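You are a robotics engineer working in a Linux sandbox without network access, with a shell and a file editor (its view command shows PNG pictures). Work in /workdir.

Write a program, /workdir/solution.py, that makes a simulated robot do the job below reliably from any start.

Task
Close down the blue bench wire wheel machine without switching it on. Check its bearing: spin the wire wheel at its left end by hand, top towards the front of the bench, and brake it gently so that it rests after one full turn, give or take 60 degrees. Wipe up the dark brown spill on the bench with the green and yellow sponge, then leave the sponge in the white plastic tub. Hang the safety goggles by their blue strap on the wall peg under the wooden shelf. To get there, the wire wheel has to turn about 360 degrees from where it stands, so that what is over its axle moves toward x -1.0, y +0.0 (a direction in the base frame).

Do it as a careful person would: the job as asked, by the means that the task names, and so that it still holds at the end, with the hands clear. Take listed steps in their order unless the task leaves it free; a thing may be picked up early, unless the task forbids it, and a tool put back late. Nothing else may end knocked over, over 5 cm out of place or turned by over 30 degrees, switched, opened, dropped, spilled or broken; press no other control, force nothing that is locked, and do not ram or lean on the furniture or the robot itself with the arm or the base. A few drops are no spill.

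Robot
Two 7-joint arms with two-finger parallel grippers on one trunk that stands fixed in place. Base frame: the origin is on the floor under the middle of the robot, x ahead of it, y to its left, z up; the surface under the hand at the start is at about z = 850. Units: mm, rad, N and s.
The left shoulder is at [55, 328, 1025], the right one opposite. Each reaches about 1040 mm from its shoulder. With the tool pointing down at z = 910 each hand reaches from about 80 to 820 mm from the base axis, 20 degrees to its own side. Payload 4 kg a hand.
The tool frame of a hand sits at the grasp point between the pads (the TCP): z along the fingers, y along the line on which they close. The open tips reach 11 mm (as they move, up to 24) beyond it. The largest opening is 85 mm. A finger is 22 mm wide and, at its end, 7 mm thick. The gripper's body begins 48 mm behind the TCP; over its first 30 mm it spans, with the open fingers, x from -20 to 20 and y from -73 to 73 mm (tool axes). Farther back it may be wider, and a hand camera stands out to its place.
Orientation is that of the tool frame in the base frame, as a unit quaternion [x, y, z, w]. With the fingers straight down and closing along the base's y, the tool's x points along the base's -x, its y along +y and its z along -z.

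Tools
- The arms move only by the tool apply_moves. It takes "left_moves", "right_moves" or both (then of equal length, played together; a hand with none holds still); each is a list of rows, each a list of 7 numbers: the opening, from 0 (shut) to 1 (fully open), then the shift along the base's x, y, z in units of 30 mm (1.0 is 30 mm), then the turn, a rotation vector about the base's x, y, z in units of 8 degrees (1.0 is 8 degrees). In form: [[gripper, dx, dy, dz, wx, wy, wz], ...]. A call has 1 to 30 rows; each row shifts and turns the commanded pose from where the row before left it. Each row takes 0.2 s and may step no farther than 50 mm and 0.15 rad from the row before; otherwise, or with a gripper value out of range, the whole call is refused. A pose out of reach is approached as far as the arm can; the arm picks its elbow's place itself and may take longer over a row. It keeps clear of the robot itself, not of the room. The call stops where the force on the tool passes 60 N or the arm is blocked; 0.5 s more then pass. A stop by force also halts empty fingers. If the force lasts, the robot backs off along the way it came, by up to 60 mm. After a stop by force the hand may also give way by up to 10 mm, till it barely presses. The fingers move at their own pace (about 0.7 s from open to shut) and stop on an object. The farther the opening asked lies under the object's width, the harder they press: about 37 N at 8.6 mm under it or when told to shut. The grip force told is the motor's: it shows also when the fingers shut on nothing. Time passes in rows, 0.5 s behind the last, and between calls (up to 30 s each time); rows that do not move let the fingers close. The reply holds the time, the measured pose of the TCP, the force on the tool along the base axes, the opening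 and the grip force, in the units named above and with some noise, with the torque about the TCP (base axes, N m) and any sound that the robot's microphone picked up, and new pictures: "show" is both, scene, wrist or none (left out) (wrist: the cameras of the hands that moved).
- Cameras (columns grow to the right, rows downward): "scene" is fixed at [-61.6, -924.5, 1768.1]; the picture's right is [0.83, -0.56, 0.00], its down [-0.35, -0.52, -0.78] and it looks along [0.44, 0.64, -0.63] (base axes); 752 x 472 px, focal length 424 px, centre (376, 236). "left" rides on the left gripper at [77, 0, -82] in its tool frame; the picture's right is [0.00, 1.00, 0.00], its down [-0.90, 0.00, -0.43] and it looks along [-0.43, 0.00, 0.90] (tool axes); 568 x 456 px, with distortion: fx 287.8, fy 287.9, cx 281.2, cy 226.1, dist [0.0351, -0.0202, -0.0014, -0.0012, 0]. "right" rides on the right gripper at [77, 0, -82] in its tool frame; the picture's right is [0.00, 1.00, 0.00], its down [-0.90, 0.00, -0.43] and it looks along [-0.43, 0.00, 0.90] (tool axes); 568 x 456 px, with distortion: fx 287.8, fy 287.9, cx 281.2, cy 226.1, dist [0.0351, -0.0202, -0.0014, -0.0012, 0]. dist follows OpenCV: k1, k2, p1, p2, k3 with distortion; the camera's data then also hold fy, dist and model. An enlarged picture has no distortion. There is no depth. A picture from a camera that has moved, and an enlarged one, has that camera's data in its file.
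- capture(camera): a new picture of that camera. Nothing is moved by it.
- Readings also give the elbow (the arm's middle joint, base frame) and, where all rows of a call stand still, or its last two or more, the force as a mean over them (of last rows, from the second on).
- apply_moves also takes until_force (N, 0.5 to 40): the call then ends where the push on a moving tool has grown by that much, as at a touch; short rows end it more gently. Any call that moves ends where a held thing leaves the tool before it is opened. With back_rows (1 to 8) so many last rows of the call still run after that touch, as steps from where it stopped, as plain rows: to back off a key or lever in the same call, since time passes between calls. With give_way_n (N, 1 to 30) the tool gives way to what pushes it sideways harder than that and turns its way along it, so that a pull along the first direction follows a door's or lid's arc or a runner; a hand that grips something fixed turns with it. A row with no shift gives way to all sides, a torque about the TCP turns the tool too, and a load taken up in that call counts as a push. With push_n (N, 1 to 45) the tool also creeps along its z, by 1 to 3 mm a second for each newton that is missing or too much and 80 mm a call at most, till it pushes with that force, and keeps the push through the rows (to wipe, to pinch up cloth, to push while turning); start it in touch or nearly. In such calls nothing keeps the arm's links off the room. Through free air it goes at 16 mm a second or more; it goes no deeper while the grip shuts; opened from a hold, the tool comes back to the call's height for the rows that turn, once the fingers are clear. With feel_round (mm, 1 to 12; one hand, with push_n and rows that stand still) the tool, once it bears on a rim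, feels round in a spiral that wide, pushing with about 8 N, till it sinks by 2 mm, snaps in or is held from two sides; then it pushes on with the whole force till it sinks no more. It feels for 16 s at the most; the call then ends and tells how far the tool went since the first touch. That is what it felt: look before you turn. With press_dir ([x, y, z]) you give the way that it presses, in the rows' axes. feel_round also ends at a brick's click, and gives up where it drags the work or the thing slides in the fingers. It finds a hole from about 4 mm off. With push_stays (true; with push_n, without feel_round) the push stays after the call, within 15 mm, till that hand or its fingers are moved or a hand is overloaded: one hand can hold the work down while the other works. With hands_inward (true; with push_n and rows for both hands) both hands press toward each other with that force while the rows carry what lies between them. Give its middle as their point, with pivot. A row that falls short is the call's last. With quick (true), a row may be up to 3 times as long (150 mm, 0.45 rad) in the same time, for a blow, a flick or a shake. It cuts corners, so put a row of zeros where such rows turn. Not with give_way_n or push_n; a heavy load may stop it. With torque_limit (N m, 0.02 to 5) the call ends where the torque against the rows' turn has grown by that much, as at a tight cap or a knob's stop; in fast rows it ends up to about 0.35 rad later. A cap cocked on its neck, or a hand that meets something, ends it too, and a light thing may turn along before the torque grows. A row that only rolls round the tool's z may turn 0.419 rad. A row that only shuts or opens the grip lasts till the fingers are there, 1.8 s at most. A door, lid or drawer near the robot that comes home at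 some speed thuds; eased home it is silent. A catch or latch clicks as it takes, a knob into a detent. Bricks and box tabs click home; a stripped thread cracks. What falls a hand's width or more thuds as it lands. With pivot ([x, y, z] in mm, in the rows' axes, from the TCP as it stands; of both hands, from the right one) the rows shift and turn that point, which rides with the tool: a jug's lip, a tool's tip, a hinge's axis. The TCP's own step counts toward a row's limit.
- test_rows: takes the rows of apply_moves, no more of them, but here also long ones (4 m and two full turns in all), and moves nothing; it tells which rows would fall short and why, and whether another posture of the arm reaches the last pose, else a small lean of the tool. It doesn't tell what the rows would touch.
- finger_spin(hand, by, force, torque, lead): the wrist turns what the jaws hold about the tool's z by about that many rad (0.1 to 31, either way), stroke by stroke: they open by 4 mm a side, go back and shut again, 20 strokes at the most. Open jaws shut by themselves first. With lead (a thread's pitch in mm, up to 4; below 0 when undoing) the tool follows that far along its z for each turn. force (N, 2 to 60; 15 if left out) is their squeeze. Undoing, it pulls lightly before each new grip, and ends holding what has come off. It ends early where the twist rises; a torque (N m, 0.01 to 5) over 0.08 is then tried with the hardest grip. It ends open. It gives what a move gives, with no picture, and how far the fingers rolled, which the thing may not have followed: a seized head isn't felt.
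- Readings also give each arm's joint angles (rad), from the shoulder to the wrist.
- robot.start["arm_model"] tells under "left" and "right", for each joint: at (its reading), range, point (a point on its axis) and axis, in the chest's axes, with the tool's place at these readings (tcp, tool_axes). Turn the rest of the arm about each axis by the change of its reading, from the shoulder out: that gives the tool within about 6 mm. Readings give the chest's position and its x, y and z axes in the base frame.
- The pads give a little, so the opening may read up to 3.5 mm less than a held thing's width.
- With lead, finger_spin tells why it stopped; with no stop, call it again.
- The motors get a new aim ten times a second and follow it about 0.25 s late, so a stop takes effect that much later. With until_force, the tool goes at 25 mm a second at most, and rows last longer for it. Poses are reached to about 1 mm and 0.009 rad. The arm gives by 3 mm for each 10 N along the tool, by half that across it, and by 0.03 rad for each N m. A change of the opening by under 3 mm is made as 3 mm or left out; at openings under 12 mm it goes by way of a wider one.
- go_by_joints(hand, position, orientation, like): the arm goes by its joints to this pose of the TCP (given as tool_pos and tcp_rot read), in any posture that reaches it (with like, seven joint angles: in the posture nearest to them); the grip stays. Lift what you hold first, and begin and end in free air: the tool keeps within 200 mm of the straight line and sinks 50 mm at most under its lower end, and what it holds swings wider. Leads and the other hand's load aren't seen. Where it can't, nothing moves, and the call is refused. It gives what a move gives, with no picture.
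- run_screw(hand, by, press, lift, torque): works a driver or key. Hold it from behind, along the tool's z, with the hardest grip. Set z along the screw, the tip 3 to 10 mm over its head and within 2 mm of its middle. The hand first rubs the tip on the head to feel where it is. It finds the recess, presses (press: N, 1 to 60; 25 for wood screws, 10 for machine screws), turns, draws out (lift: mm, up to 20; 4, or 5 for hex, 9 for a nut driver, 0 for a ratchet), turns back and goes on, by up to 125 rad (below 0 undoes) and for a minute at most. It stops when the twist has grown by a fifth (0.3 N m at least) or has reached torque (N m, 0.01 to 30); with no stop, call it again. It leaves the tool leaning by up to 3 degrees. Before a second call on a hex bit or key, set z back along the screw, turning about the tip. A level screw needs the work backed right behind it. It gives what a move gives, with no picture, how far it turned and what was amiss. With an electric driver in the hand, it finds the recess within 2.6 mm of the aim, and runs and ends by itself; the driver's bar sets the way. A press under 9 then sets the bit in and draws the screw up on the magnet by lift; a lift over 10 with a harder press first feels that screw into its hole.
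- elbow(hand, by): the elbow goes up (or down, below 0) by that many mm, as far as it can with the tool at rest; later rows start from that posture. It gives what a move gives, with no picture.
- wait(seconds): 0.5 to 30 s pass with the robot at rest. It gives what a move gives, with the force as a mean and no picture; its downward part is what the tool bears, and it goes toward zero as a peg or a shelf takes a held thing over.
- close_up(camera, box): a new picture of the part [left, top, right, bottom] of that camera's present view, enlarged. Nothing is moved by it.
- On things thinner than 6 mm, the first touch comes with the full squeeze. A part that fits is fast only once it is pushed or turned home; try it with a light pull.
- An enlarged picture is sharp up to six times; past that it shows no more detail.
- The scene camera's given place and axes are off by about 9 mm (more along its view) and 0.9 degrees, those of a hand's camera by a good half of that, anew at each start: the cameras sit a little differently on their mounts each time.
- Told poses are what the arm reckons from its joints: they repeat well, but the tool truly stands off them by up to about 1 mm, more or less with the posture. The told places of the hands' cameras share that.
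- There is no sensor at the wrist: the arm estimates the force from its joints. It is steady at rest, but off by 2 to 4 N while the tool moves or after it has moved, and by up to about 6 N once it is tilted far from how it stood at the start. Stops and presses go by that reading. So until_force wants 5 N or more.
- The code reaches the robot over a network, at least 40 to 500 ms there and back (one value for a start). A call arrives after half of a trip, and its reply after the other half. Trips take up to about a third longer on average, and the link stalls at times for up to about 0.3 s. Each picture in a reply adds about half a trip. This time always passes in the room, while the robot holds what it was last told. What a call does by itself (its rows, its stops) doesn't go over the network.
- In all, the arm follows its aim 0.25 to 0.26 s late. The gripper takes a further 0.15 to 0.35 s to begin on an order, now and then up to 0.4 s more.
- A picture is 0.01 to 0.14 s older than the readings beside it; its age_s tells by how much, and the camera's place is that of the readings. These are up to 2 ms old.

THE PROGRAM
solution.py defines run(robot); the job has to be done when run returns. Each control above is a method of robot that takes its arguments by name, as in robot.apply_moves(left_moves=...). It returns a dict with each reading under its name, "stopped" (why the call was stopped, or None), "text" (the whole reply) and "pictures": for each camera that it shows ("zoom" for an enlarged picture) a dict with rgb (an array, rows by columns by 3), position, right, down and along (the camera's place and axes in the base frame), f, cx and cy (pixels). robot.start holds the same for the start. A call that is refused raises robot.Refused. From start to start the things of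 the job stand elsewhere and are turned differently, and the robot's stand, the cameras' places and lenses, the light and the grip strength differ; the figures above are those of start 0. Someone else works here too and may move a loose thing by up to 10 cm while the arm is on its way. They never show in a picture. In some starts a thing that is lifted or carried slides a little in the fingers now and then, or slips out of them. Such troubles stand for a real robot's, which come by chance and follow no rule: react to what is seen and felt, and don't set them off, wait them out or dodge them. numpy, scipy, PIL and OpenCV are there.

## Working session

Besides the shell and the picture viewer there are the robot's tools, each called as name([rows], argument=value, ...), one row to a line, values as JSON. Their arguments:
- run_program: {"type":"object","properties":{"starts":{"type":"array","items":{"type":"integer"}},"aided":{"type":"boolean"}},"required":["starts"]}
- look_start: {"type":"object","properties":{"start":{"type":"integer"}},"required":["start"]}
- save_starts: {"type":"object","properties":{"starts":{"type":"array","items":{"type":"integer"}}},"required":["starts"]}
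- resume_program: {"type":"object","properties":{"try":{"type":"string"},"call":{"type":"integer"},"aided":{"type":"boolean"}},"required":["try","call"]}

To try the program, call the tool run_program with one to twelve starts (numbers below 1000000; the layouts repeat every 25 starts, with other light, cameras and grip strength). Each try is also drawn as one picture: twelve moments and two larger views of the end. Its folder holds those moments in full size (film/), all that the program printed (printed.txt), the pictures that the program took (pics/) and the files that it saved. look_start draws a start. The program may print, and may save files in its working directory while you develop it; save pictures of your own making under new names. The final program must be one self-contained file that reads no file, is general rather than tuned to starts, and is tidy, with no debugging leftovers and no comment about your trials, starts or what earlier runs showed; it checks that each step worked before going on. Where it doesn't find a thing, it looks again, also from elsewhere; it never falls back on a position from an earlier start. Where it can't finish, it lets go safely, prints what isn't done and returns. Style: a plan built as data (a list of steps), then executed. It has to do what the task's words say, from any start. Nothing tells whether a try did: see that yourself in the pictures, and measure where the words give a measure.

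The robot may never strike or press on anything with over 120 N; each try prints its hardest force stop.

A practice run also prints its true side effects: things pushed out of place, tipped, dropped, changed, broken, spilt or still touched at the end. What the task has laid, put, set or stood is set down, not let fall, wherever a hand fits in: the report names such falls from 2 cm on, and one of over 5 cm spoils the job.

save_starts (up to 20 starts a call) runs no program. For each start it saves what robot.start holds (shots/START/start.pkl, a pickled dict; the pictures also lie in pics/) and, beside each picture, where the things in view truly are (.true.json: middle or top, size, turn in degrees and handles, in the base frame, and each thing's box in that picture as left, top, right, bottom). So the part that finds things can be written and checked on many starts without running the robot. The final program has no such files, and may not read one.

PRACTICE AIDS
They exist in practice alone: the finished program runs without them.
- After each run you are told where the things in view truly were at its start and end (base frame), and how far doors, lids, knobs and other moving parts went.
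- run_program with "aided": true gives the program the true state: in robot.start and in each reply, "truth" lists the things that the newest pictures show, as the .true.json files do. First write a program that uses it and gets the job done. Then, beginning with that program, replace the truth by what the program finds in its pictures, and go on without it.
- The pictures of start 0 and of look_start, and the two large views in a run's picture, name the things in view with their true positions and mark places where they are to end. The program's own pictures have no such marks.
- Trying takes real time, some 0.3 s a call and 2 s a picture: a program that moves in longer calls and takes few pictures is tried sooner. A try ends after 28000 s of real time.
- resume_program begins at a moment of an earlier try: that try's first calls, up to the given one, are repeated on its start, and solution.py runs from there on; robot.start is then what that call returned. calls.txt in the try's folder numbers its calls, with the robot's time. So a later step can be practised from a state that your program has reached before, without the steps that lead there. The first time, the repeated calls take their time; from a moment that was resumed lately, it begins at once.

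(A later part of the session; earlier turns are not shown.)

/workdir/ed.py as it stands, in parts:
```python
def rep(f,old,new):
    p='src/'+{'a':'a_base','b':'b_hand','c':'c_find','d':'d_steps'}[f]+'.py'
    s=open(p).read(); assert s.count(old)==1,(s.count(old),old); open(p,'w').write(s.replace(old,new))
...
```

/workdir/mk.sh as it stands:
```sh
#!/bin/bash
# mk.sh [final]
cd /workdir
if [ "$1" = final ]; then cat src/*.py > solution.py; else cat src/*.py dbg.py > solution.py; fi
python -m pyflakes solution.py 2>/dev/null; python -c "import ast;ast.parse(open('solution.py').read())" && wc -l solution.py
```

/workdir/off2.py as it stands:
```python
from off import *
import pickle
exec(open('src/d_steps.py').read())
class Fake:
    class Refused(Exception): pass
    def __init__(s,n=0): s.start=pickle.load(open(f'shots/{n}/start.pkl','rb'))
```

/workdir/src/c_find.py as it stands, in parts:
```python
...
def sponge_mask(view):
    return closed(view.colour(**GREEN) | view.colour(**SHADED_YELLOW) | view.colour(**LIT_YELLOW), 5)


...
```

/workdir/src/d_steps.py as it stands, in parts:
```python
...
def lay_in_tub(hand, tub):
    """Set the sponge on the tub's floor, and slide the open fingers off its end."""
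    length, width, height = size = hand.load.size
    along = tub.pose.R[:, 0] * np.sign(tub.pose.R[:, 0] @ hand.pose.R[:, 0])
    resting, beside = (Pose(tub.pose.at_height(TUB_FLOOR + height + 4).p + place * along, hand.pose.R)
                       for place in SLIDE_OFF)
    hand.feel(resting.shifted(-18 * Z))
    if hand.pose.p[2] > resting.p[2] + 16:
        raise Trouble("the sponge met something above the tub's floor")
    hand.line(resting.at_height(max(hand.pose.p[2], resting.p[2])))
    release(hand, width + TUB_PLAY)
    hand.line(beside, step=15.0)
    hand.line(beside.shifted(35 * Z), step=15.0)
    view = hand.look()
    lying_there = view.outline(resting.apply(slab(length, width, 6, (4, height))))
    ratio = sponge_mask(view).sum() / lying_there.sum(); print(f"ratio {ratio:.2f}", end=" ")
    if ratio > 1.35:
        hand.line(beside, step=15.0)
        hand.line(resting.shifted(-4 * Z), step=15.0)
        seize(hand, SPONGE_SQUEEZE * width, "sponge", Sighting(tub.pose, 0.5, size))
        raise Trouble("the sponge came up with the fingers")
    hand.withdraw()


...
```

```bash
cd /workdir && cat src/c_find.py; cat dbg.py; cat t21.py; cat ed.py; cat sm.py; cat lg.sh; cat sh.py
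```

```text
# ---------------------------------------------------------------- finding things

# What a finder reports: a pose, how far it can be trusted (0 to 1), and a size if that varies.
Sighting = namedtuple("Sighting", "pose trust size", defaults=[None])

GREEN = dict(hue=(85, 175), saturation=(0.22, 1), value=(0.07, 1))
SHADED_YELLOW = dict(hue=(39, 70), saturation=(0.55, 1), value=(0.15, 1))
LIT_YELLOW = dict(hue=(45, 85), saturation=(0.38, 1), value=(0.15, 1))
RED = dict(hue=(-16, 11), saturation=(0.58, 1), value=(0.28, 1))
STEEL_BLUE = dict(hue=(170, 235), saturation=(0.10, 0.8), value=(0.08, 1))
PALE = dict(saturation=(0, 0.3), value=(0.25, 1))
DARK_BROWN = dict(hue=(-8, 26), saturation=(0.72, 1), value=(0.05, 0.45))

COMPASS = np.array([[np.cos(a), np.sin(a)] for a in np.radians(np.arange(0, 360, 15))])


def slab(length, width, radius, heights):
    """Points round a rectangle with rounded corners, at each of the heights."""
    ring = np.sign(COMPASS + 1e-6) * (np.array([length, width]) / 2 - radius) + radius * COMPASS
    return np.array([[*point, z] for z in heights for point in ring])


class Patch:
    """A patch of colour in a view, to be compared with the outline of a convex body."""

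    def __init__(self, view, pixels, hidden):
        self.view, self.pixels, self.hidden = view, pixels, hidden
        reach = pixels @ COMPASS.T
        self.extent = reach.max(0) + 0.5
        column, row = pixels[reach.argmax(0)].astype(int).T
        self.cut = grown(hidden, 7)[row, column]

    def misses(self, corners, cut=None):
        """How far the patch sticks out of the body's outline or falls short of it, all round."""
        cut = self.cut if cut is None else cut
        gap = self.extent - (self.view.project(corners) @ COMPASS.T).max(0)
        gap *= self.view.scale(corners.mean(0))
        gap -= np.clip(0.7 * gap @ ~cut / max(np.count_nonzero(~cut), 1), -2.5, 2.5)
        return np.where(cut, np.maximum(gap, 0), gap)

    def trust(self, corners, tolerance):
        outermost = corners[(self.view.project(corners) @ COMPASS.T).argmax(0)]
        cut = self.cut | (self.view.sample(self.hidden, outermost[None], outside=1)[0] > 0.5)
        in_sight = np.count_nonzero(self.view.outline(corners) & ~self.hidden)
        misfit = norm(self.misses(corners, cut)) / np.sqrt(max(np.count_nonzero(~cut), 1))
        misfit /= tolerance + self.view.scale(corners.mean(0))
        if misfit > 1 or len(self.pixels) < 0.7 * in_sight:
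            return 0.0
        return float(np.mean(~cut) * (1 - 0.5 * misfit))


def patches(view, mask, hidden, least=120):
    return [Patch(view, pixels, hidden) for pixels in blobs(mask & ~hidden, least)[:8]]


def over_bench(points):
    x, y = np.asarray(points)[..., 0], np.asarray(points)[..., 1]
    return (x > 100) & (x < 1100) & (np.abs(y) < 950)


def fit_lying(patch, corners, tolerance):
    """The pose on the bench in which a box-like body fills the patch, its x along its length."""
    spots = patch.view.on_plane(patch.pixels[::3], BENCH + corners[:, 2].max())
    middle, size, angle = cv2.minAreaRect(spots[:, :2].astype(np.float32))
    length = np.ptp(corners[:, 0])
    if not (over_bench(middle) and 0.5 * length < max(size) < 1.6 * length):
        return None
    fits = [least_squares(lambda at: patch.misses(lying(*at).apply(corners)),
                          [*middle, np.radians(angle + quarter)], x_scale=[1, 1, 0.02],
                          loss="soft_l1", max_nfev=25) for quarter in (0, 90)]
    pose = lying(*min(fits, key=lambda fit: fit.cost).x)
    return Sighting(pose, patch.trust(pose.apply(corners), tolerance))


def sponge_mask(view):
    return closed(view.colour(**GREEN) | view.colour(**SHADED_YELLOW) | view.colour(**LIT_YELLOW), 5)


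def find_sponge(view):
    """The sponge with its green layer up, or else upside down, on a side or on end."""
    for patch in patches(view, closed(view.colour(**GREEN), 5), view.hidden):
        found = fit_lying(patch, slab(91, 61, 6, (27, 34)), 3.5)
        if found:
            yield found._replace(size=(90, 60, 32))
            if found.trust > 0.75:
                return
    for patch in patches(view, opened(sponge_mask(view), 5), view.hidden):
        for length, width, height in ((90, 60, 32), (90, 32, 60), (60, 32, 90)):
            found = patch.cut.mean() < 0.25 and fit_lying(patch, slab(length, width, 6, (4, height)), 2.5)
            if found:
                yield Sighting(found.pose, 0.8 * found.trust, (length, width, height))


TUB_BODY = np.vstack([slab(165, 108, 14, (43, 46)), slab(140, 84, 14, (0,))])


def find_tub(view):
    hidden = view.hidden | grown(opened(sponge_mask(view), 7), 5)
    for brightness in (0.3, 0.5, 0.7):
        white = opened(view.colour(saturation=(0, 0.22), value=(brightness, 1)), 3)
        for patch in patches(view, white, hidden, least=600):
            whole = view.outline(view.on_plane(patch.pixels[::5], BENCH)) & ~hidden
            if view.colour(saturation=(0, 0.25))[whole].mean() > 0.85 and (
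                    np.percentile(view.rgb[whole], 85) > 165):
                yield fit_lying(Patch(view, np.argwhere(whole)[:, ::-1].astype(float), hidden),
                                TUB_BODY, 3.0)


def find_spill(view):
    """A compact, dark brown patch on the bench; its size is along the base's x and y."""
    hidden = view.hidden | grown(opened(sponge_mask(view), 7), 5)
    for patch in patches(view, opened(closed(view.colour(**DARK_BROWN), 7), 5), hidden):
        spots = view.on_plane(patch.pixels, BENCH)[:, :2]
        low, high = spots.min(0), spots.max(0)
        area = cv2.contourArea(cv2.convexHull(spots.astype(np.float32)))
        rim = cv2.contourArea(cv2.convexHull(patch.pixels.astype(np.float32)))
        solid = min(len(spots) / max(rim, 1), 1)
        narrow, wide = sorted(cv2.minAreaRect(spots.astype(np.float32))[1])
        if over_bench(low) and 2500 < area < 16000 and narrow > 0.55 * wide and solid > 0.75:
            yield Sighting(lying(*(low + high) / 2, 0), solid * np.mean(~patch.cut) ** 3, high - low)


# The machine, from the hub of its wheel.
HUB_HEIGHT = BENCH + 130
SWITCH = np.array([-83.0, -88.0, -95.0])
MOTOR = box((-40, 40), (-200, -60), (-35, 40))


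def find_machine(view):
    """The hub of the wheel, from the red switch under the blue motor."""
    blue = view.colour(**STEEL_BLUE)
    for patch in patches(view, view.colour(**RED), view.hidden, least=25):
        switch = view.on_plane(patch.pixels.mean(0), HUB_HEIGHT + SWITCH[2])[0]
        area = len(patch.pixels) * view.scale(switch) ** 2
        motor = view.outline(switch - SWITCH + MOTOR) & ~view.hidden
        if over_bench(switch) and 120 < area < 1400 and motor.sum() > 300 and not patch.cut.any():
            if blue[motor].mean() > 0.6:
                yield Sighting(Pose(switch - SWITCH, np.eye(3)), min(area / 350, 1) * blue[motor].mean())


def strap_points(angles, offsets):
    """Points of the strap of goggles that lie on the bench; the angle is 0 at the strap's back."""
    sine, cosine = (np.sign(w) * np.abs(w) ** 0.88 for w in (np.sin(angles), np.cos(angles)))
    middle = np.column_stack([79.7 * sine, 17.5 + 59.4 * cosine, 9.8 + 22.9 * (1 - cosine) ** 0.87])
    return np.vstack([middle + Z * offset for offset in offsets])


STRAP_BAND = strap_points(np.linspace(-1.95, 1.95, 160), np.linspace(-9, 9, 10))
STRAP_LINE = strap_points(np.linspace(-1.7, 1.7, 50), (-6, 6))
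STRAP_BACK = strap_points(np.zeros(1), (0,))[0]
VISOR = np.array([[u, -62 + 34 * (u / 80) ** 2 + v, z]
                  for u in range(-72, 73, 12) for v, z in ((0, 70), (4, 40))])
INSIDE_STRAP = box(range(-45, 46, 15), (5, 20, 35, 50), (0,))


class Strap:
    """The blue pixels of a view that lie within reach of the strap of goggles at the given pose."""

    def __init__(self, view, pose, reach):
        self.view, self.scale = view, view.scale(pose.apply(STRAP_BACK))
        blue, wide = strap_mask(view, self.scale)
        pixels = np.argwhere(blue)[:, ::-1].astype(float)
        pixels = pixels[self._stray(pixels, pose) < reach]
        self.pixels = pixels[::max(len(pixels) // 150, 1)]
        self.gap = cv2.distanceTransform((~blue).astype(np.uint8), cv2.DIST_L2, 5)
        self.clear = ~(view.hidden | wide)
        self.behind_visor = grown(opened(view.colour(**PALE), 5), 5)

    def _stray(self, pixels, pose):
        return cKDTree(self.view.project(pose.apply(STRAP_BAND))).query(pixels)[0] * self.scale

    def misses(self, pose):
        """From each blue pixel to the band, from the band to blue, and what of it is in sight."""
        line = pose.apply(STRAP_LINE)[None]
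        return (self._stray(self.pixels, pose), self.view.sample(self.gap, line)[0] * self.scale,
                self.view.sample(self.clear, line)[0])

    def fit(self, pose_of, count, softness, stiffness=1.0):
        """Fit a pose given by so many numbers, each of which is about 0, give or take 1."""
        def residuals(numbers):
            stray, bare, in_sight = self.misses(pose_of(numbers))
            misses = np.concatenate([stray, bare * in_sight])
            return np.concatenate([scale * np.sqrt(np.log1p((misses / scale) ** 2)), stiffness * numbers])

        def slopes(numbers):
            return np.column_stack([(residuals(numbers + step) - residuals(numbers - step)) / 0.06
                                    for step in 0.03 * np.eye(count)])

        numbers = np.zeros(count)
        for scale in softness:
            numbers = least_squares(residuals, numbers, slopes, max_nfev=14).x
        return pose_of(numbers)

    def trust(self, pose):
        stray, bare, in_sight = self.misses(pose)
        near = 1.5 + 1.5 * self.scale
        in_sight *= (bare < near) | (self.view.sample(self.behind_visor, pose.apply(STRAP_LINE)[None])[0] < 0.5)
        covered = (bare < near) @ in_sight / max(in_sight.sum(), 1)
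        return float(covered ** 2 * np.sqrt(np.mean(stray < near) * in_sight.mean()))


def strap_mask(view, scale):
    """Masks of narrow blue things, and of those that are too wide for the strap."""
    _, green, blue = cv2.split(cv2.GaussianBlur(view.rgb.astype(np.float32), (0, 0), 0.7))
    blueness = (blue - green) / (blue + green + 30)
    ground = cv2.morphologyEx(blueness, cv2.MORPH_OPEN, np.ones((int(32 / scale) | 1,) * 2))
    wide = grown(ground > 0.03, 9)
    return (blueness > 0.03) & (blueness > ground + 0.08) & ~wide & ~view.hidden, wide


def likeness(view, pose):
    """How well the view shows the bench inside the strap, and a paler visor, at this pose."""
    smooth = cv2.GaussianBlur(view.rgb, (0, 0), 1)
    inside, visor = (view.sample(smooth, spots)[view.sample(view.hidden, spots, outside=1) < 0.5]
                     for spots in (pose.apply(INSIDE_STRAP)[None], pose.apply(VISOR)[None]))
    bench = np.median(inside[:, 2]) if len(inside) else 60.0
    is_bench = inside[:, 0] > inside[:, 2]
    is_visor = (visor.min(1) > 0.62 * visor.max(1)) & (visor[:, 2] > 1.2 * bench + 5)
    return float(np.prod([min((right.sum() + 3) / (len(right) + 6) / 0.7, 1) ** 1.5
                          for right in (is_bench, is_visor)]))


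def find_goggles(view):
    """Goggles that lie on the bench, with their y axis toward the back of the strap."""
    blue, _ = strap_mask(view, view.scale(view.on_plane(view.centre, BENCH + 40)[0]))
    for pixels in blobs(closed(blue, 13), 100)[:6]:
        spots = view.on_plane(pixels, BENCH + 22)[:, :2]
        middle, size, _ = cv2.minAreaRect(spots.astype(np.float32))
        if not (over_bench(middle) and 60 < max(size) < 230):
            continue
        guesses = [lying(*(spots.mean(0) - 48 * np.array([-np.sin(yaw), np.cos(yaw)])), yaw)
                   for yaw in np.radians(np.arange(0, 360, 45))]
        found = Sighting(lying(*middle, 0), 0.0)
        for softness, reach in (((8,), 90), ((3, 1.5), 25)):
            strap = Strap(view, found.pose, reach)
            poses = [strap.fit(lambda n: Pose(guess.p + 30 * (n[0] * X + n[1] * Y),
                                              turn(Z * 0.5 * n[2]) @ guess.R), 3, softness)
                     for guess in guesses]
            found = max((Sighting(pose, strap.trust(pose) * likeness(view, pose)) for pose in poses),
                        key=lambda sighting: sighting.trust)
            guesses = [found.pose]
        yield found


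def follow_goggles(view, pose, pivot, play, stiffness=1.0):
    """The pose of goggles that have moved a little from the given one.

    The play tells how far they may have slid along and turned about the pivot's axes.
    """
    def moved(numbers):
        change = Pose(numbers[:3] * play[:3], turn(numbers[3:] * play[3:]))
        return pivot.times(change).times(pivot.inverse()).times(pose)

    strap = Strap(view, pose, reach=10 + 2 * play[0])
    if len(strap.pixels) < 30:
        return Sighting(pose, 0.0)
    found = strap.fit(moved, 6, (8, 3, 1.5), stiffness)
    return Sighting(found, strap.trust(found))


# The wooden plate that bears the peg, from the top of the peg's rod, halfway along it.
PEG_PLATE = box((49, 59), (-50, 50), (-34.5, 24.5))


def reddish_patches(view, around):
    """The patches in this part of the view that are redder than most of it."""
    red, green, _ = cv2.split(cv2.GaussianBlur(view.rgb.astype(np.float32) + 1, (0, 0), 0.8))
    redness = (red - green * np.median((red / green)[around])) * around
    masks = (redness > part * np.percentile(redness[around], 97) for part in (0.55, 0.68))
    return [patch for mask in masks
            for patch in patches(view, opened(closed(opened(mask, 3), 9), 5), view.hidden, least=600)]


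def find_peg(views, near):
    """The peg's place from views of its plate, or None."""
    chosen = []
    for view in views:
        options = reddish_patches(view, view.outline(near + 3 * PEG_PLATE - [100, 0, 0]))
        fits = [(least_squares(lambda at: patch.misses(at + PEG_PLATE), near, loss="soft_l1").x, patch)
                for patch in options]
        fits = [(patch.trust(at + PEG_PLATE, 2.5), patch) for at, patch in fits if norm(at - near) < 200]
        trust, patch = max(fits, key=lambda fit: fit[0], default=(0, None))
        if trust > 0.4:
            chosen.append(patch)
    if len(chosen) < 2:
        return None
    fit = least_squares(lambda at: np.concatenate([patch.misses(at + PEG_PLATE) for patch in chosen]),
                        near, loss="soft_l1")
    return fit.x if np.median(np.abs(fit.fun)) < 3.0 else None


def wheel_middle(view, guess):
    """The point of the wheel's left face toward which its wires run."""
    pitch = 0.4
    across, up = np.meshgrid(*[np.arange(-90, 90, pitch)] * 2)
    face = np.log(view.sample(view.rgb.sum(2), guess + np.dstack([across, 0 * up, up])) + 40)
    face = cv2.GaussianBlur(face, (0, 0), 1)
    slope = np.dstack([cv2.Sobel(face, cv2.CV_32F, 1, 0), cv2.Sobel(face, cv2.CV_32F, 0, 1)])
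    xx, xy, yy = (cv2.GaussianBlur(slope[..., i] * slope[..., j], (0, 0), 7)[::4, ::4].ravel()
                  for i, j in ((0, 0), (0, 1), (1, 1)))
    angle = 0.5 * np.arctan2(2 * xy, xx - yy)
    normals = np.column_stack([np.cos(angle), np.sin(angle)])
    clarity = np.hypot(2 * xy, xx - yy) / (xx + yy + 1e-9)
    spots = np.column_stack([across[::4, ::4].ravel(), up[::4, ::4].ravel()])
    middle = np.zeros(2)
    for softness in (20, 12, 8, 5, 4, 3):
        radius = np.linalg.norm(spots - middle, axis=1)
        miss = np.sum(normals * (spots - middle), 1)
        ring = (radius > 35) & (radius < 62)
        weighted = normals.T * ring * clarity ** 2 / (1 + (miss / softness) ** 2) ** 2
        middle = np.linalg.solve(weighted @ normals, weighted @ np.sum(normals * spots, 1))
    if norm(middle) > 22 or np.mean(np.abs(miss[ring]) < 6) < 0.4:
        raise Trouble("the wheel's wires are not to be seen")
    return guess + middle[0] * X + middle[1] * Z


def wire_pattern(view, middle):
    """The light and dark of the wires, by radius and by quarter degree in the wanted direction."""
    angle, radius = np.meshgrid(np.radians(np.arange(0, 360, 0.25)), np.arange(35.0, 63.0))
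    spots = middle + np.dstack([-radius * np.sin(angle), 0 * angle, radius * np.cos(angle)])
    light = np.log(view.sample(view.rgb.sum(2), spots) + 40)
    grain = gaussian_filter(light, (2, 1), mode=("nearest", "wrap")) - gaussian_filter(
        light, (2, 12), mode=("nearest", "wrap"))
    return grain / np.sqrt(gaussian_filter(grain ** 2, (4, 40), mode=("nearest", "wrap")) + 1e-4)


def turn_of_pattern(before, after):
    """The angle in degrees between two wire patterns, and how clearly it stands out."""
    count = before.shape[1]
    score = np.zeros(count)
    for sector in np.eye(12).repeat(count // 12, 1):
        spectrum = np.fft.rfft(after * sector) * np.conj(np.fft.rfft(before))
        score += maximum_filter1d(np.fft.irfft(spectrum.sum(0)), 5, mode="wrap")
    score -= score.mean()
    best = int(score.argmax())
    return best * 360 / count, score[best] / np.roll(score, -best)[24:-24].max()


def best_sighting(finder, views, least=0.42):
    found = [sighting for view in views for sighting in finder(view) if sighting]
    return max((s for s in found if s.trust >= least), key=lambda s: s.trust, default=None)




# ======== DEBUG HARNESS
import time as _time
np.set_printoptions(precision=1, suppress=True, linewidth=200)
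_log = open("log.txt", "w")
_T = {}
def _P(*a):
    print(*a, file=_log, flush=True)
class _Spy:
    def __init__(s, r):
        s._r = r; s.start = r.start; s.Refused = r.Refused; s.n = 0; s._t(r.start)
    def _t(s, out):
        t = out.get("truth") or []
        for x in (t["things"] if isinstance(t, dict) else t): _T[x["name"]] = x
    def __getattr__(s, name):
        f = getattr(s._r, name)
        def g(**k):
            try: out = f(**k)
            except s.Refused as e:
                _P("REFUSED", name, e, {a: np.round(b, 1) for a, b in k.items() if a in ("position", "like")}); raise
            s.n += 1; s._t(out)
            if "left_tool_pos" in out:
                h = k.get("hand") or ("left" if "left_moves" in k else "right")
                opt = {a: b for a, b in k.items() if a in ("until_force", "push_n", "quick")}
                _P(f" {s.n} t{out['time_s']:.0f} {name[:2]} {h[0]}", np.array(out[h + "_tool_pos"]), "F", np.array(out[h + "_contact_force"]), "w", out[h + "_gripper_width"], "g", out[h + "_grip_force"], "q", np.array(out[h + "_joint angles"]), opt or "", out["stopped"] or "")
            else: _P(f" {s.n} {name} {k}")
            return out
        return g
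def _fmt(r):
    if isinstance(r, Sighting): return f"{r.pose.p} yaw {np.degrees(heading(r.pose.R[:, 0])):.0f} trust {r.trust:.2f} {r.size}"
    return r
def _wrap(name, show=_fmt):
    f = globals()[name]
    def g(*a, **k):
        r = f(*a, **k); _P("#", name, getattr(a[0], "__name__", ""), show(r)); return r
    globals()[name] = g
for _n in ["best_sighting", "wheel_middle", "turn_of_pattern", "stain_left", "find_peg", "follow_goggles"]: _wrap(_n)
_wrap("find_mount", lambda m: (m[:3], np.degrees(m[3:])))
_gih = look_at_grip
def look_at_grip(hand):
    before = hand.load.in_hand; _gih(hand); a = hand.load.in_hand
    _P("# in hand back", a.apply(STRAP_BACK), "turned", np.degrees(turn_between(before.R, a.R)), "moved", a.apply(STRAP_BACK) - before.apply(STRAP_BACK))
_co = carry_out
def carry_out(job, step):
    _P("== STEP", step.aim); r = _co(job, step); _P("== END", r, "turn", job.wheel_turn, "peg", job.peg); return r
_bo = back_off
def back_off(job, give_up):
    import traceback; _P("!! TROUBLE", [(f.name, f.lineno) for f in traceback.extract_tb(__import__("sys").exc_info()[2])], traceback.format_exc().splitlines()[-1]); _bo(job, give_up)
_run = run
def run(robot):
    _run(_Spy(robot))
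import pickle as _pk
_vi = View.__init__
def _init(s, picture, tool, opening, mount):
    _vi(s, picture, tool, opening, mount); s.mount = mount
View.__init__ = _init
_dn = [0]
def _plain(x):
    if isinstance(x, View): return ("View", dict(x.picture), _plain(x.tool), x.opening, x.mount)
    if isinstance(x, Pose): return ("Pose", x.p, x.R)
    if isinstance(x, list): return [_plain(y) for y in x]
    return getattr(x, "__name__", x)
def _dump(name):
    f = globals()[name]
    def g(*a, **k):
        if not (name == "best_sighting" and len(a[1]) > 1):
            _dn[0] += 1; _pk.dump(([_plain(x) for x in a], k, dict(_T)), open(f"d{_dn[0]:02d}_{name[:4]}.pkl", "wb")); _P("# dump", _dn[0])
        return f(*a, **k)
    globals()[name] = g
for _n in ["best_sighting", "follow_goggles"]: _dump(_n)
from off2 import *
import sys
job=Job(Fake(11))
rng=np.random.default_rng(0)
for s in range(25):
    T=truth(s); H=np.array(T['wire wheel']['pivot'])
    spill=Sighting(lying(H[0]-329,H[1]+28,0),1,np.array([80,95.]))
    x,y,a=tpose(T,'sponge'); tx,ty,ta=tpose(T,'plastic tub')
    wc={h.name:wiping_corners(h,spill,(90,60,32)) is not None for h in job.hands}
    o=f"{s} wipe {[k[0] for k,v in wc.items() if v]}"
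    res=[];rt=[]
    for k,d in enumerate([np.zeros(2)]+[100*np.array([np.cos(t),np.sin(t)]) for t in np.radians(np.arange(0,360,45))]):
        edge=H[0]-450
        sp=Sighting(lying(x+d[0],y+d[1],np.radians(a)),1,(90,60,32))
        tub=Sighting(lying(tx+d[0],ty+d[1],np.radians(ta)),1)
        res.append('_' if x+d[0]<edge-15 else ''.join(h.name[0] for h in job.hands if wc[h.name] and sponge_grasp(h,sp)) or 'X')
        rt.append('_' if tx+d[0]<edge-15 else ''.join(h.name[0] for h in job.hands if over_tub(h,tub)) or 'X')
    print(o,'sponge',res,'tub',rt,flush=True)
def rep(f,old,new):
    p='src/'+{'a':'a_base','b':'b_hand','c':'c_find','d':'d_steps'}[f]+'.py'
    s=open(p).read(); assert s.count(old)==1,(s.count(old),old); open(p,'w').write(s.replace(old,new))
def between(f,start,end,new):
    p='src/'+{'a':'a_base','b':'b_hand','c':'c_find','d':'d_steps'}[f]+'.py'
    s=open(p).read(); assert s.count(start)==1,(s.count(start),start); i=s.index(start); j=s.index(end,i) if end else len(s)
    open(p,'w').write(s[:i]+new+s[j:])
"""summary of the logs of a run number"""
import sys,glob,re
for d in sorted(glob.glob(f'runs/{sys.argv[1]}_start*'),key=lambda d:int(d.split('start')[1])):
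    L=open(d+'/log.txt').read().splitlines(); o=d.split('/')[1]
    tp=[re.findall(r'\d[\d.]*',l.replace('float64',''))[:2] for l in L if 'turn_of_pattern' in l]
    o+=' turns '+','.join(f"{(float(a)+90)%360-90:.0f}" for a,b in tp)+f" minclar {min([float(b) for a,b in tp] or [0]):.1f}"
    o+=' stain '+','.join(l.split()[-1][:5] for l in L if 'stain_left' in l)
    o+=' follow '+','.join(re.findall(r'trust ([\d.]+)',l)[0] for l in L if 'follow_goggles' in l)
    o+=' find '+','.join((l.split()[2][5:7]+(re.findall(r'trust [01]?([\d.]+)',l) or ['-'])[0]) for l in L if 'best_sighting' in l)[:150]
    o+=f" refused {sum('REFUSED' in l for l in L)}"
    print(o)
    for l in L:
        if l.startswith('!!'): print('    ',l[l.index('] ')+2:][:230].replace('<run_path>.',''), re.findall(r"\('(\w+)'",l)[1:4])
#!/bin/bash
# lg.sh RUNDIR 'step regex' [n]
awk "/== STEP $2/{f=1} f" runs/$1/log.txt | head -${3:-60} | sed -e 's/stopped in row \([0-9]*\) ([a-z]* hand): /STOP\1 /' -e 's/np.float64//' -e 's/  */ /g' | cut -c1-${4:-170}
"""sh.py RUN n... : show dumps with all sightings"""
from off import *
from mont import mont
import sys
ims=[]
for n in sys.argv[2:]:
    d=sys.argv[1]
    if ':' in n: d,n=n.split(':'); d=sys.argv[1][:4]+'start'+d
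    a,k,T=undump(d,int(n))
    if callable(a[0]): v=a[1][0]; xs=[x for x in a[0](v) if x]; name=a[0].__name__
    else: v=a[0]; xs=[follow_goggles(*a,**k)]; name='find_goggles'
    im=v.rgb[:,:,::-1].copy()
    if name=='find_goggles':
        b,w=strap_mask(v, v.scale(v.on_plane(v.centre, BENCH + 40)[0])); im[b]=(255,0,255)
    for x in xs:
        pts={'find_goggles':np.vstack([STRAP_LINE,VISOR]),'find_tub':TUB_BODY}.get(name, slab(*(x.size[:2] if x.size is not None else (20,20)),6,(x.size[2] if x.size is not None and len(x.size)>2 else 0,)))
        if x.trust>0.05 or len(xs)<3:
            for p in v.project(x.pose.apply(pts)): cv2.circle(im,tuple(np.int32(np.clip(p,-999,999)).tolist()),1,(0,255,255),-1)
    print(n,name,[(x.pose.p.round().tolist(),round(np.degrees(heading(x.pose.R[:,0]))),round(x.trust,2)) for x in xs],'tool',v.tool.p)
    ims.append(im)
cv2.imwrite('v/m.png',mont(ims,min(len(ims),4),1 if len(ims)<4 else 0.85))
```

```bash
cd /workdir && python - <<'E'
from ed import *
rep('d','''    ratio = sponge_mask(view).sum() / lying_there.sum(); print(f"ratio {ratio:.2f}", end=" ")
    if ratio > 1.35:
''','''    if sponge_mask(view).sum() > 1.35 * lying_there.sum():
''')
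E
./mk.sh && time python t21.py; sed -n 1,200p runs/025_start1/log.txt | tail -60 | cut -c1-200
```

```text
1501 solution.py
0 wipe ['r'] sponge ['r', 'r', 'r', 'r', '_', '_', '_', 'r', 'r'] tub ['rl', 'rl', 'l', 'rl', 'rl', 'rl', 'rl', 'rl', 'rl']
1 wipe ['r', 'l'] sponge ['rl', 'rl', 'rl', 'rl', '_', '_', '_', 'rl', 'rl'] tub ['rl', 'l', 'l', 'l', 'l', 'rl', 'rl', 'rl', 'rl']
2 wipe ['r', 'l'] sponge ['rl', 'rl', 'rl', 'rl', '_', '_', '_', 'rl', 'rl'] tub ['l', 'l', 'l', 'l', '_', '_', '_', 'rl', 'rl']
3 wipe ['r', 'l'] sponge ['rl', 'rl', 'rl', 'rl', 'rl', 'rl', 'rl', 'rl', 'rl'] tub ['l', 'l', 'l', 'l', '_', '_', '_', 'rl', 'rl']
4 wipe ['r', 'l'] sponge ['rl', 'rl', 'rl', 'rl', 'rl', 'rl', 'rl', 'rl', 'rl'] tub ['rl', 'l', 'l', 'l', 'l', '_', 'rl', 'rl', 'rl']
5 wipe ['r'] sponge ['r', 'r', 'r', 'r', '_', '_', '_', 'r', 'r'] tub ['rl', 'rl', 'rl', 'l', '_', '_', '_', 'rl', 'rl']
6 wipe ['r', 'l'] sponge ['rl', 'rl', 'rl', 'rl', '_', '_', '_', 'rl', 'rl'] tub ['l', 'l', 'l', 'l', '_', '_', '_', 'rl', 'rl']
7 wipe ['r', 'l'] sponge ['rl', 'rl', 'rl', 'rl', '_', '_', '_', 'rl', 'rl'] tub ['l', 'l', 'l', 'l', '_', '_', '_', 'rl', 'rl']
8 wipe ['r', 'l'] sponge ['rl', 'rl', 'rl', 'rl', '_', '_', '_', 'rl', 'rl'] tub ['rl', 'l', 'l', 'l', '_', '_', '_', 'rl', 'rl']
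9 wipe ['r', 'l'] sponge ['rl', 'rl', 'rl', 'rl', 'rl', '_', 'rl', 'rl', 'rl'] tub ['rl', 'rl', 'l', 'l', 'rl', '_', 'rl', 'rl', 'rl']
10 wipe ['r'] sponge ['r', 'r', 'r', 'r', '_', '_', '_', 'r', 'r'] tub ['rl', 'l', 'l', 'l', 'l', 'rl', 'rl', 'rl', 'rl']
11 wipe ['r'] sponge ['r', 'r', 'r', 'r', '_', '_', '_', 'r', 'r'] tub ['rl', 'rl', 'rl', 'rl', '_', '_', '_', 'rl', 'rl']
12 wipe ['r', 'l'] sponge ['rl', 'l', 'l', 'l', 'rl', 'rl', 'rl', 'rl', 'rl'] tub ['l', 'l', 'l', 'l', '_', '_', '_', 'rl', 'l']
13 wipe ['r', 'l'] sponge ['rl', 'rl', 'rl', 'rl', '_', '_', '_', 'rl', 'rl'] tub ['l', 'l', 'l', 'l', '_', '_', '_', 'rl', 'rl']
14 wipe ['r', 'l'] sponge ['rl', 'rl', 'rl', 'rl', 'rl', 'rl', 'rl', 'rl', 'rl'] tub ['rl', 'rl', 'rl', 'rl', '_', '_', '_', 'rl', 'rl']
15 wipe ['r', 'l'] sponge ['rl', 'rl', 'rl', 'rl', '_', '_', '_', 'rl', 'rl'] tub ['l', 'l', 'l', 'l', 'l', 'l', 'rl', 'rl', 'l']
16 wipe ['r'] sponge ['r', 'r', 'r', 'r', '_', '_', '_', 'r', 'r'] tub ['rl', 'rl', 'rl', 'rl', 'rl', '_', 'rl', 'rl', 'rl']
17 wipe ['r', 'l'] sponge ['rl', 'rl', 'rl', 'rl', 'rl', 'rl', 'rl', 'rl', 'rl'] tub ['rl', 'rl', 'rl', 'rl', '_', '_', '_', 'rl', 'rl']
18 wipe ['r', 'l'] sponge ['rl', 'rl', 'rl', 'rl', 'rl', '_', 'rl', 'rl', 'rl'] tub ['rl', 'rl', 'l', 'rl', 'rl', 'rl', 'rl', 'rl', 'rl']
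19 wipe ['r', 'l'] sponge ['rl', 'rl', 'rl', 'rl', '_', '_', '_', 'rl', 'rl'] tub ['l', 'l', 'l', 'l', '_', '_', '_', 'rl', 'rl']
20 wipe ['r'] sponge ['r', 'r', 'r', 'r', 'r', '_', 'r', 'r', 'r'] tub ['l', 'l', 'l', 'l', '_', '_', '_', 'rl', 'l']
21 wipe ['r'] sponge ['r', 'r', 'r', 'r', '_', '_', '_', 'r', 'r'] tub ['rl', 'rl', 'l', 'l', '_', '_', '_', 'rl', 'rl']
22 wipe ['r', 'l'] sponge ['rl', 'rl', 'rl', 'rl', 'rl', 'rl', 'rl', 'rl', 'rl'] tub ['l', 'l', 'l', 'l', '_', '_', '_', 'rl', 'l']
23 wipe ['r', 'l'] sponge ['rl', 'rl', 'rl', 'rl', '_', '_', '_', 'rl', 'rl'] tub ['rl', 'rl', 'rl', 'rl', 'rl', 'rl', 'rl', 'rl', 'rl']
24 wipe ['r', 'l'] sponge ['rl', 'rl', 'rl', 'rl', 'rl', 'rl', 'rl', 'rl', 'rl'] tub ['l', 'l', 'l', 'l', 'l', 'l', 'l', 'l', 'l']
 141 capture {'camera': 'left'}
 142 t208 ap l [337.2 342.7 965.2] F [0.3 2.  0.1] w 38.0 g 8.0 q [ 0.2  0.   0.3  2.1 -0.   1.  -1.5]  
 143 t212 ap l [338.1 342.5 888.6] F [0.4 2.6 4.5] w 38.9 g 9.2 q [ 0.2  0.2  0.3  2.3 -0.1  0.7 -1.5] {'until_force': 8.0} stopped in row 18 (left hand): the force on the tool changed by as much as w
 144 t213 ap l [336.3 342.2 889.4] F [0.8 2.6 3.3] w 38.3 g 8.7 q [ 0.2  0.2  0.3  2.3 -0.1  0.7 -1.5]  
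 145 t215 ap l [335.1 341.7 888.4] F [-0.2  2.3 -0.1] w 68.4 g 0.1 q [ 0.2  0.2  0.3  2.3 -0.1  0.7 -1.5]  
 146 t216 ap l [338.7 281.8 889.7] F [-1.3  1.3  1.1] w 68.4 g 0.2 q [ 0.4  0.2  0.2  2.2 -0.1  0.7 -1.7]  
 147 t218 ap l [338.5 280.8 925.5] F [0.3 1.2 1.5] w 68.4 g 0.0 q [ 0.4  0.1  0.2  2.2 -0.   0.8 -1.7]  
 148 capture {'camera': 'left'}
 149 t219 ap l [337.3 343.3 965.3] F [0.3 1.1 0.9] w 68.4 g 0.1 q [ 0.2  0.   0.3  2.1 -0.   1.  -1.5]  
 150 capture {'camera': 'left'}
 151 capture {'camera': 'left'}
 152 t221 ap l [336.8 343.4 964.9] F [0.1 1.4 1.4] w 65.5 g 0.1 q [ 0.2  0.   0.3  2.1 -0.   1.  -1.5]  
 153 t222 ap l [335.7 339.6 972.6] F [-0.5  1.1  0.7] w 65.5 g 0.2 q [ 0.2  0.   0.3  2.1 -0.   1.  -1.6]  
 154 t224 ap l [334.9 339.9 881.7] F [-0.3  0.9  0.8] w 65.5 g 0.1 q [ 0.2  0.2  0.3  2.3 -0.1  0.7 -1.5]  
 155 t226 ap l [335.2 340.7 884.6] F [-0.6  0.6  6.7] w 39.7 g 9.8 q [ 0.2  0.2  0.3  2.3 -0.1  0.7 -1.5]  
 156 t228 ap l [334.8 340.  969.7] F [-0.2  2.4  0.2] w 38.9 g 7.6 q [ 0.2  0.   0.3  2.1 -0.   1.  -1.6]  
 157 capture {'camera': 'left'}
 158 t229 ap l [334.1 344.9 964.1] F [-0.4  2.4  1.1] w 38.9 g 8.2 q [ 0.2  0.   0.3  2.1 -0.   1.  -1.5]  
 159 t234 ap l [335.8 344.7 886.7] F [-1.4  1.7  4.5] w 39.1 g 8.5 q [ 0.2  0.2  0.3  2.3 -0.1  0.7 -1.5] {'until_force': 8.0} stopped in row 19 (left hand): the force on the tool changed by as much a
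 160 t235 ap l [333.8 345.5 889.4] F [-0.9  2.4  2.6] w 38.9 g 8.5 q [ 0.2  0.2  0.3  2.3 -0.1  0.7 -1.5]  
 161 t236 ap l [333.6 345.5 889.3] F [-0.9  2.5  1.5] w 68.7 g 0.1 q [ 0.2  0.2  0.3  2.3 -0.1  0.7 -1.5]  
 162 t238 ap l [336.7 284.1 889.2] F [ 0.8  1.1 -0.1] w 68.7 g 0.1 q [ 0.4  0.2  0.2  2.3 -0.1  0.7 -1.7]  
 163 t239 ap l [337.3 284.8 925.8] F [0.  1.7 0.2] w 68.7 g 0.1 q [ 0.4  0.1  0.2  2.2 -0.   0.9 -1.7]  
 164 capture {'camera': 'left'}
 165 t240 ap l [334.9 345.3 963.6] F [0.4 1.5 0.7] w 68.7 g 0.1 q [ 0.3  0.   0.3  2.1 -0.   1.  -1.5]  
 166 capture {'camera': 'left'}
 167 capture {'camera': 'left'}
 168 t243 ap l [334.8 344.9 963.3] F [-0.5  0.5  0.4] w 66.1 g 0.1 q [ 0.3  0.   0.3  2.1 -0.   1.  -1.5]  
 169 t244 ap l [333.1 344.6 972.5] F [-0.4  1.5 -0.3] w 66.1 g 0.1 q [ 0.3  0.   0.3  2.1  0.   1.  -1.6]  
 170 t246 ap l [333.  345.7 879.9] F [-0.5  1.8  0.6] w 66.1 g 0.0 q [ 0.2  0.2  0.3  2.3 -0.1  0.7 -1.4]  
 171 t248 ap l [333.  345.6 882.5] F [-0.4  1.2  6.6] w 39.1 g 10.5 q [ 0.2  0.2  0.3  2.3 -0.1  0.7 -1.4]  
 172 t249 ap l [332.4 345.3 969.8] F [-1.6  2.1  1.1] w 38.3 g 7.9 q [ 0.3  0.   0.3  2.1 -0.   1.  -1.6]  
 173 capture {'camera': 'left'}
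 174 t250 ap l [336.9 343.7 964.5] F [-1.8  1.4  0.7] w 38.3 g 8.2 q [ 0.3  0.   0.3  2.1 -0.   1.  -1.5]  
 175 t255 ap l [338.2 344.2 883.2] F [-0.7  1.9  4.6] w 38.9 g 9.3 q [ 0.2  0.2  0.3  2.3 -0.1  0.7 -1.4] {'until_force': 8.0} stopped in row 19 (left hand): the force on the tool changed by as much a
 176 t256 ap l [335.6 344.8 888.9] F [0.2 1.2 0.5] w 38.3 g 8.1 q [ 0.2  0.2  0.3  2.3 -0.1  0.7 -1.4]  
 177 t257 ap l [335.7 343.9 888.6] F [0.3 1.  0.6] w 68.4 g 0.0 q [ 0.2  0.2  0.3  2.3 -0.1  0.7 -1.4]  
 178 t259 ap l [338.7 283.1 890.9] F [0.5 1.5 0.9] w 68.4 g 0.1 q [ 0.4  0.2  0.3  2.2 -0.1  0.7 -1.7]  
 179 t260 ap l [338.4 284.4 925.4] F [-0.3  0.5  0.2] w 68.4 g 0.1 q [ 0.4  0.1  0.3  2.2 -0.   0.8 -1.7]  
 180 capture {'camera': 'left'}
 181 t262 ap l [336.8 343.2 964.4] F [0.9 0.7 0.5] w 68.4 g 0.1 q [ 0.3  0.   0.3  2.1 -0.   1.  -1.5]  
 182 capture {'camera': 'left'}
 183 capture {'camera': 'left'}
 184 t264 ap l [336.8 343.2 964.5] F [0.6 1.4 0.3] w 65.5 g 0.0 q [ 0.3  0.   0.3  2.1 -0.   1.  -1.5]  
 185 t265 ap l [339.4 342.9 972. ] F [-0.3  1.1  1.1] w 65.5 g 0.1 q [ 0.3  0.   0.3  2.1 -0.   1.  -1.5]  
 186 t267 ap l [338.2 343.3 883.4] F [-0.3  1.8 -0.1] w 65.5 g 0.2 q [ 0.2  0.2  0.3  2.3 -0.1  0.7 -1.4]  
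 187 t269 ap l [339.6 343.1 885.5] F [0.5 1.3 6.3] w 39.7 g 10.0 q [ 0.2  0.2  0.3  2.3 -0.1  0.7 -1.4]  
 188 t270 ap l [337.9 343.6 969.6] F [0.4 1.6 1.2] w 38.9 g 7.9 q [ 0.3  0.   0.3  2.1 -0.   1.  -1.5]  
 189 capture {'camera': 'left'}
 190 t272 ap l [340.3 346.7 965.1] F [0.1 1.2 0.7] w 38.9 g 7.8 q [ 0.3  0.   0.3  2.1 -0.   1.  -1.5]  
 191 t276 ap l [340.9 346.  887.5] F [-0.2  0.5  5. ] w 39.1 g 8.8 q [ 0.2  0.2  0.3  2.3 -0.1  0.7 -1.4] {'until_force': 8.0} stopped in row 18 (left hand): the force on the tool changed by as much a
 192 t277 ap l [338.1 347.6 889.2] F [ 0.3 -0.2  3.8] w 39.1 g 8.4 q [ 0.2  0.2  0.3  2.3 -0.1  0.7 -1.4]  
 193 t278 ap l [338.1 347.6 888.7] F [ 0.2 -0.3  2.2] w 69.3 g 0.1 q [ 0.2  0.2  0.3  2.3 -0.1  0.7 -1.4]  
 194 t280 ap l [342.  286.  890.5] F [0.1 2.  0.7] w 69.3 g 0.0 q [ 0.4  0.2  0.3  2.2 -0.1  0.7 -1.6]  
 195 t281 ap l [341.6 286.  925.2] F [0.3 1.5 0.8] w 69.3 g 0.0 q [ 0.4  0.1  0.3  2.2 -0.   0.8 -1.7]  
 196 capture {'camera': 'left'}
 197 t283 ap l [339.7 347.  964.9] F [-0.5  0.6  1. ] w 69.3 g 0.1 q [ 0.3  0.   0.4  2.1 -0.   1.  -1.5]  
 198 capture {'camera': 'left'}
 199 capture {'camera': 'left'}
 200 t285 ap l [339.7 346.7 964.6] F [-0.5  0.8  1. ] w 66.1 g 0.0 q [ 0.3  0.   0.4  2.1 -0.   1.  -1.5]  
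real	0m59.849s
user	0m59.883s
sys	0m0.048s
```

run_program(starts=[613,614,615])

```text
start 613: the program ran to its end; ended at 337 s after 186 calls; force stops 0; side effects: none; picture: runs/026_start613/film.png
truly, at the start (base frame, mm): wire wheel middle [650.0, -148.0, 980.0], turned to 0.0 degrees (shut 0.0, open 360.0); sponge middle [216.0, -16.0, 866.0]; plastic tub middle [230.0, 430.0, 873.0], turned -145.0 degrees; safety goggles middle [483.0, -360.0, 887.0], turned 118.0 degrees; tape measure middle [480.0, 234.0, 883.0], turned -70.0 degrees; hammer middle [480.0, 514.0, 866.0], turned -86.0 degrees; wire wheel switch middle [567.0, -238.0, 885.0], turned to -0.0 degrees (shut 0.0, open 35.0); pliers middle [592.0, 332.0, 858.0], turned -85.0 degrees; wing nut middle [634.0, 136.0, 874.0], turned -157.0 degrees; cross screwdriver middle [580.0, 574.0, 865.0], turned -82.0 degrees; nut middle [615.0, 112.0, 868.0], turned -121.0 degrees; steel bar middle [440.0, -20.0, 856.0], turned -90.0 degrees; steel bar middle [490.0, -20.0, 856.0], turned -87.0 degrees; nut middle [666.0, 136.0, 868.0], turned -84.0 degrees; washer middle [622.0, 82.0, 865.0], turned 128.0 degrees; bolt middle [648.0, 106.0, 873.0], turned 90.0 degrees
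truly, at the end (base frame, mm): wire wheel middle [650.0, -148.0, 980.0], turned to 359.9 degrees (shut 0.0, open 360.0); sponge middle [234.0, 433.0, 870.0]; plastic tub middle [232.0, 431.0, 873.0], turned -145.0 degrees; safety goggles middle [776.0, -104.0, 1225.0], turned -69.0 degrees; hammer middle [480.0, 514.0, 866.0], turned -86.0 degrees
truly, parts that move: wire wheel turns from 0 (shut) to 360 (open) degrees: 0 at the start, -1.1 to 359.9 on the way, 359.9 at the end; wire wheel switch turns from 0 (shut) to 35 (open) degrees: -0 at the start, -0 to -0 on the way, -0 at the end
All is done.

start 614: the program ran to its end; ended at 372 s after 187 calls; force stops 0; side effects: none; picture: runs/026_start614/film.png
truly, at the start (base frame, mm): wire wheel middle [650.0, -298.0, 980.0], turned to 0.0 degrees (shut 0.0, open 360.0); sponge middle [329.0, -15.0, 866.0]; plastic tub middle [246.0, 144.0, 873.0], turned -13.0 degrees; safety goggles middle [372.0, -450.0, 887.0], turned 173.0 degrees; wall peg top [810.0, -250.0, 1304.0], turned -90.0 degrees; hammer middle [480.0, 360.0, 866.0], turned -86.0 degrees; wire wheel switch middle [567.0, -388.0, 885.0], turned to -0.0 degrees (shut 0.0, open 35.0); steel bar middle [440.0, -170.0, 856.0], turned -90.0 degrees; steel bar middle [490.0, -170.0, 856.0], turned -87.0 degrees; cross screwdriver middle [580.0, 420.0, 865.0], turned -82.0 degrees; tape measure middle [480.0, 80.0, 883.0], turned -70.0 degrees; pliers middle [592.0, 178.0, 858.0], turned -85.0 degrees; sanding block middle [480.0, 580.0, 865.0], turned -10.0 degrees; flat screwdriver middle [640.0, 420.0, 865.0], turned -93.0 degrees; wire brush middle [710.0, 430.0, 870.0], turned -88.0 degrees; washer middle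 [622.0, -72.0, 865.0], turned 128.0 degrees
truly, at the end (base frame, mm): wire wheel middle [650.0, -298.0, 980.0], turned to 360.0 degrees (shut 0.0, open 360.0); sponge middle [257.0, 142.0, 870.0]; plastic tub middle [246.0, 144.0, 873.0], turned -12.0 degrees; safety goggles middle [781.0, -253.0, 1226.0], turned -73.0 degrees; wall peg top [810.0, -250.0, 1304.0], turned -90.0 degrees; wire wheel switch middle [567.0, -388.0, 885.0], turned to -0.0 degrees (shut 0.0, open 35.0)
truly, parts that move: wire wheel turns from 0 (shut) to 360 (open) degrees: 0 at the start, -0.8 to 360 on the way, 360 at the end; wire wheel switch turns from 0 (shut) to 35 (open) degrees: -0 at the start, -0 to -0 on the way, -0 at the end
All is done.

start 615: the program ran to its end; ended at 322 s after 184 calls; force stops 0; side effects: none; picture: runs/026_start615/film.png
truly, at the start (base frame, mm): wire wheel middle [750.0, -148.0, 980.0], turned to 0.0 degrees (shut 0.0, open 360.0); sponge middle [321.0, 58.0, 866.0]; plastic tub middle [399.0, 419.0, 873.0], turned -126.0 degrees; safety goggles middle [586.0, -418.0, 887.0], turned 58.0 degrees; hammer middle [580.0, 449.0, 866.0], turned -86.0 degrees; tape measure middle [580.0, 169.0, 883.0], turned -70.0 degrees; wire wheel switch middle [667.0, -238.0, 885.0], turned to -0.0 degrees (shut 0.0, open 35.0); pliers middle [692.0, 267.0, 858.0], turned -85.0 degrees; cross screwdriver middle [680.0, 509.0, 865.0], turned -82.0 degrees; steel bar middle [540.0, -20.0, 856.0], turned -90.0 degrees
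truly, at the end (base frame, mm): wire wheel middle [750.0, -148.0, 980.0], turned to 360.6 degrees (shut 0.0, open 360.0); sponge middle [402.0, 429.0, 870.0]; plastic tub middle [398.0, 419.0, 873.0], turned -125.0 degrees; safety goggles middle [878.0, -102.0, 1226.0], turned -76.0 degrees
truly, parts that move: wire wheel turns from 0 (shut) to 360 (open) degrees: 0 at the start, -1.6 to 360.6 on the way, 360.6 at the end; wire wheel switch turns from 0 (shut) to 35 (open) degrees: -0 at the start, -0 to -0 on the way, -0 at the end
All is done.
```

```bash
cd /workdir && python sm.py 026
```

```text
026_start613 turns 39,40,39,41,42,41,31,39,32,14,0 minclar 5.1 stain 0.0 follow 0.62,0.63,0.64,1.00 find ma.65,sp.98,sp.93,tu.90,go.00,sp.96,tu.52,sp.93,tu-,go.72 refused 1
026_start614 turns 33,32,48,62,35,37,31,34,32,14,0 minclar 6.5 stain 0.0 follow 0.53,0.53,0.55,1.00 find ma.97,sp.97,sp.95,tu.82,go.00,sp.95,tu.50,sp.94,tu.91,go.74 refused 1
026_start615 turns 41,40,45,43,47,43,43,33,24,0 minclar 4.6 stain 0.0 follow 0.51,0.60,0.60,0.96 find ma.87,sp.97,sp.92,tu.95,go.86,sp.92,tu.48,sp.94,tu.94,go.84,go.85,go.80 refused 1
```

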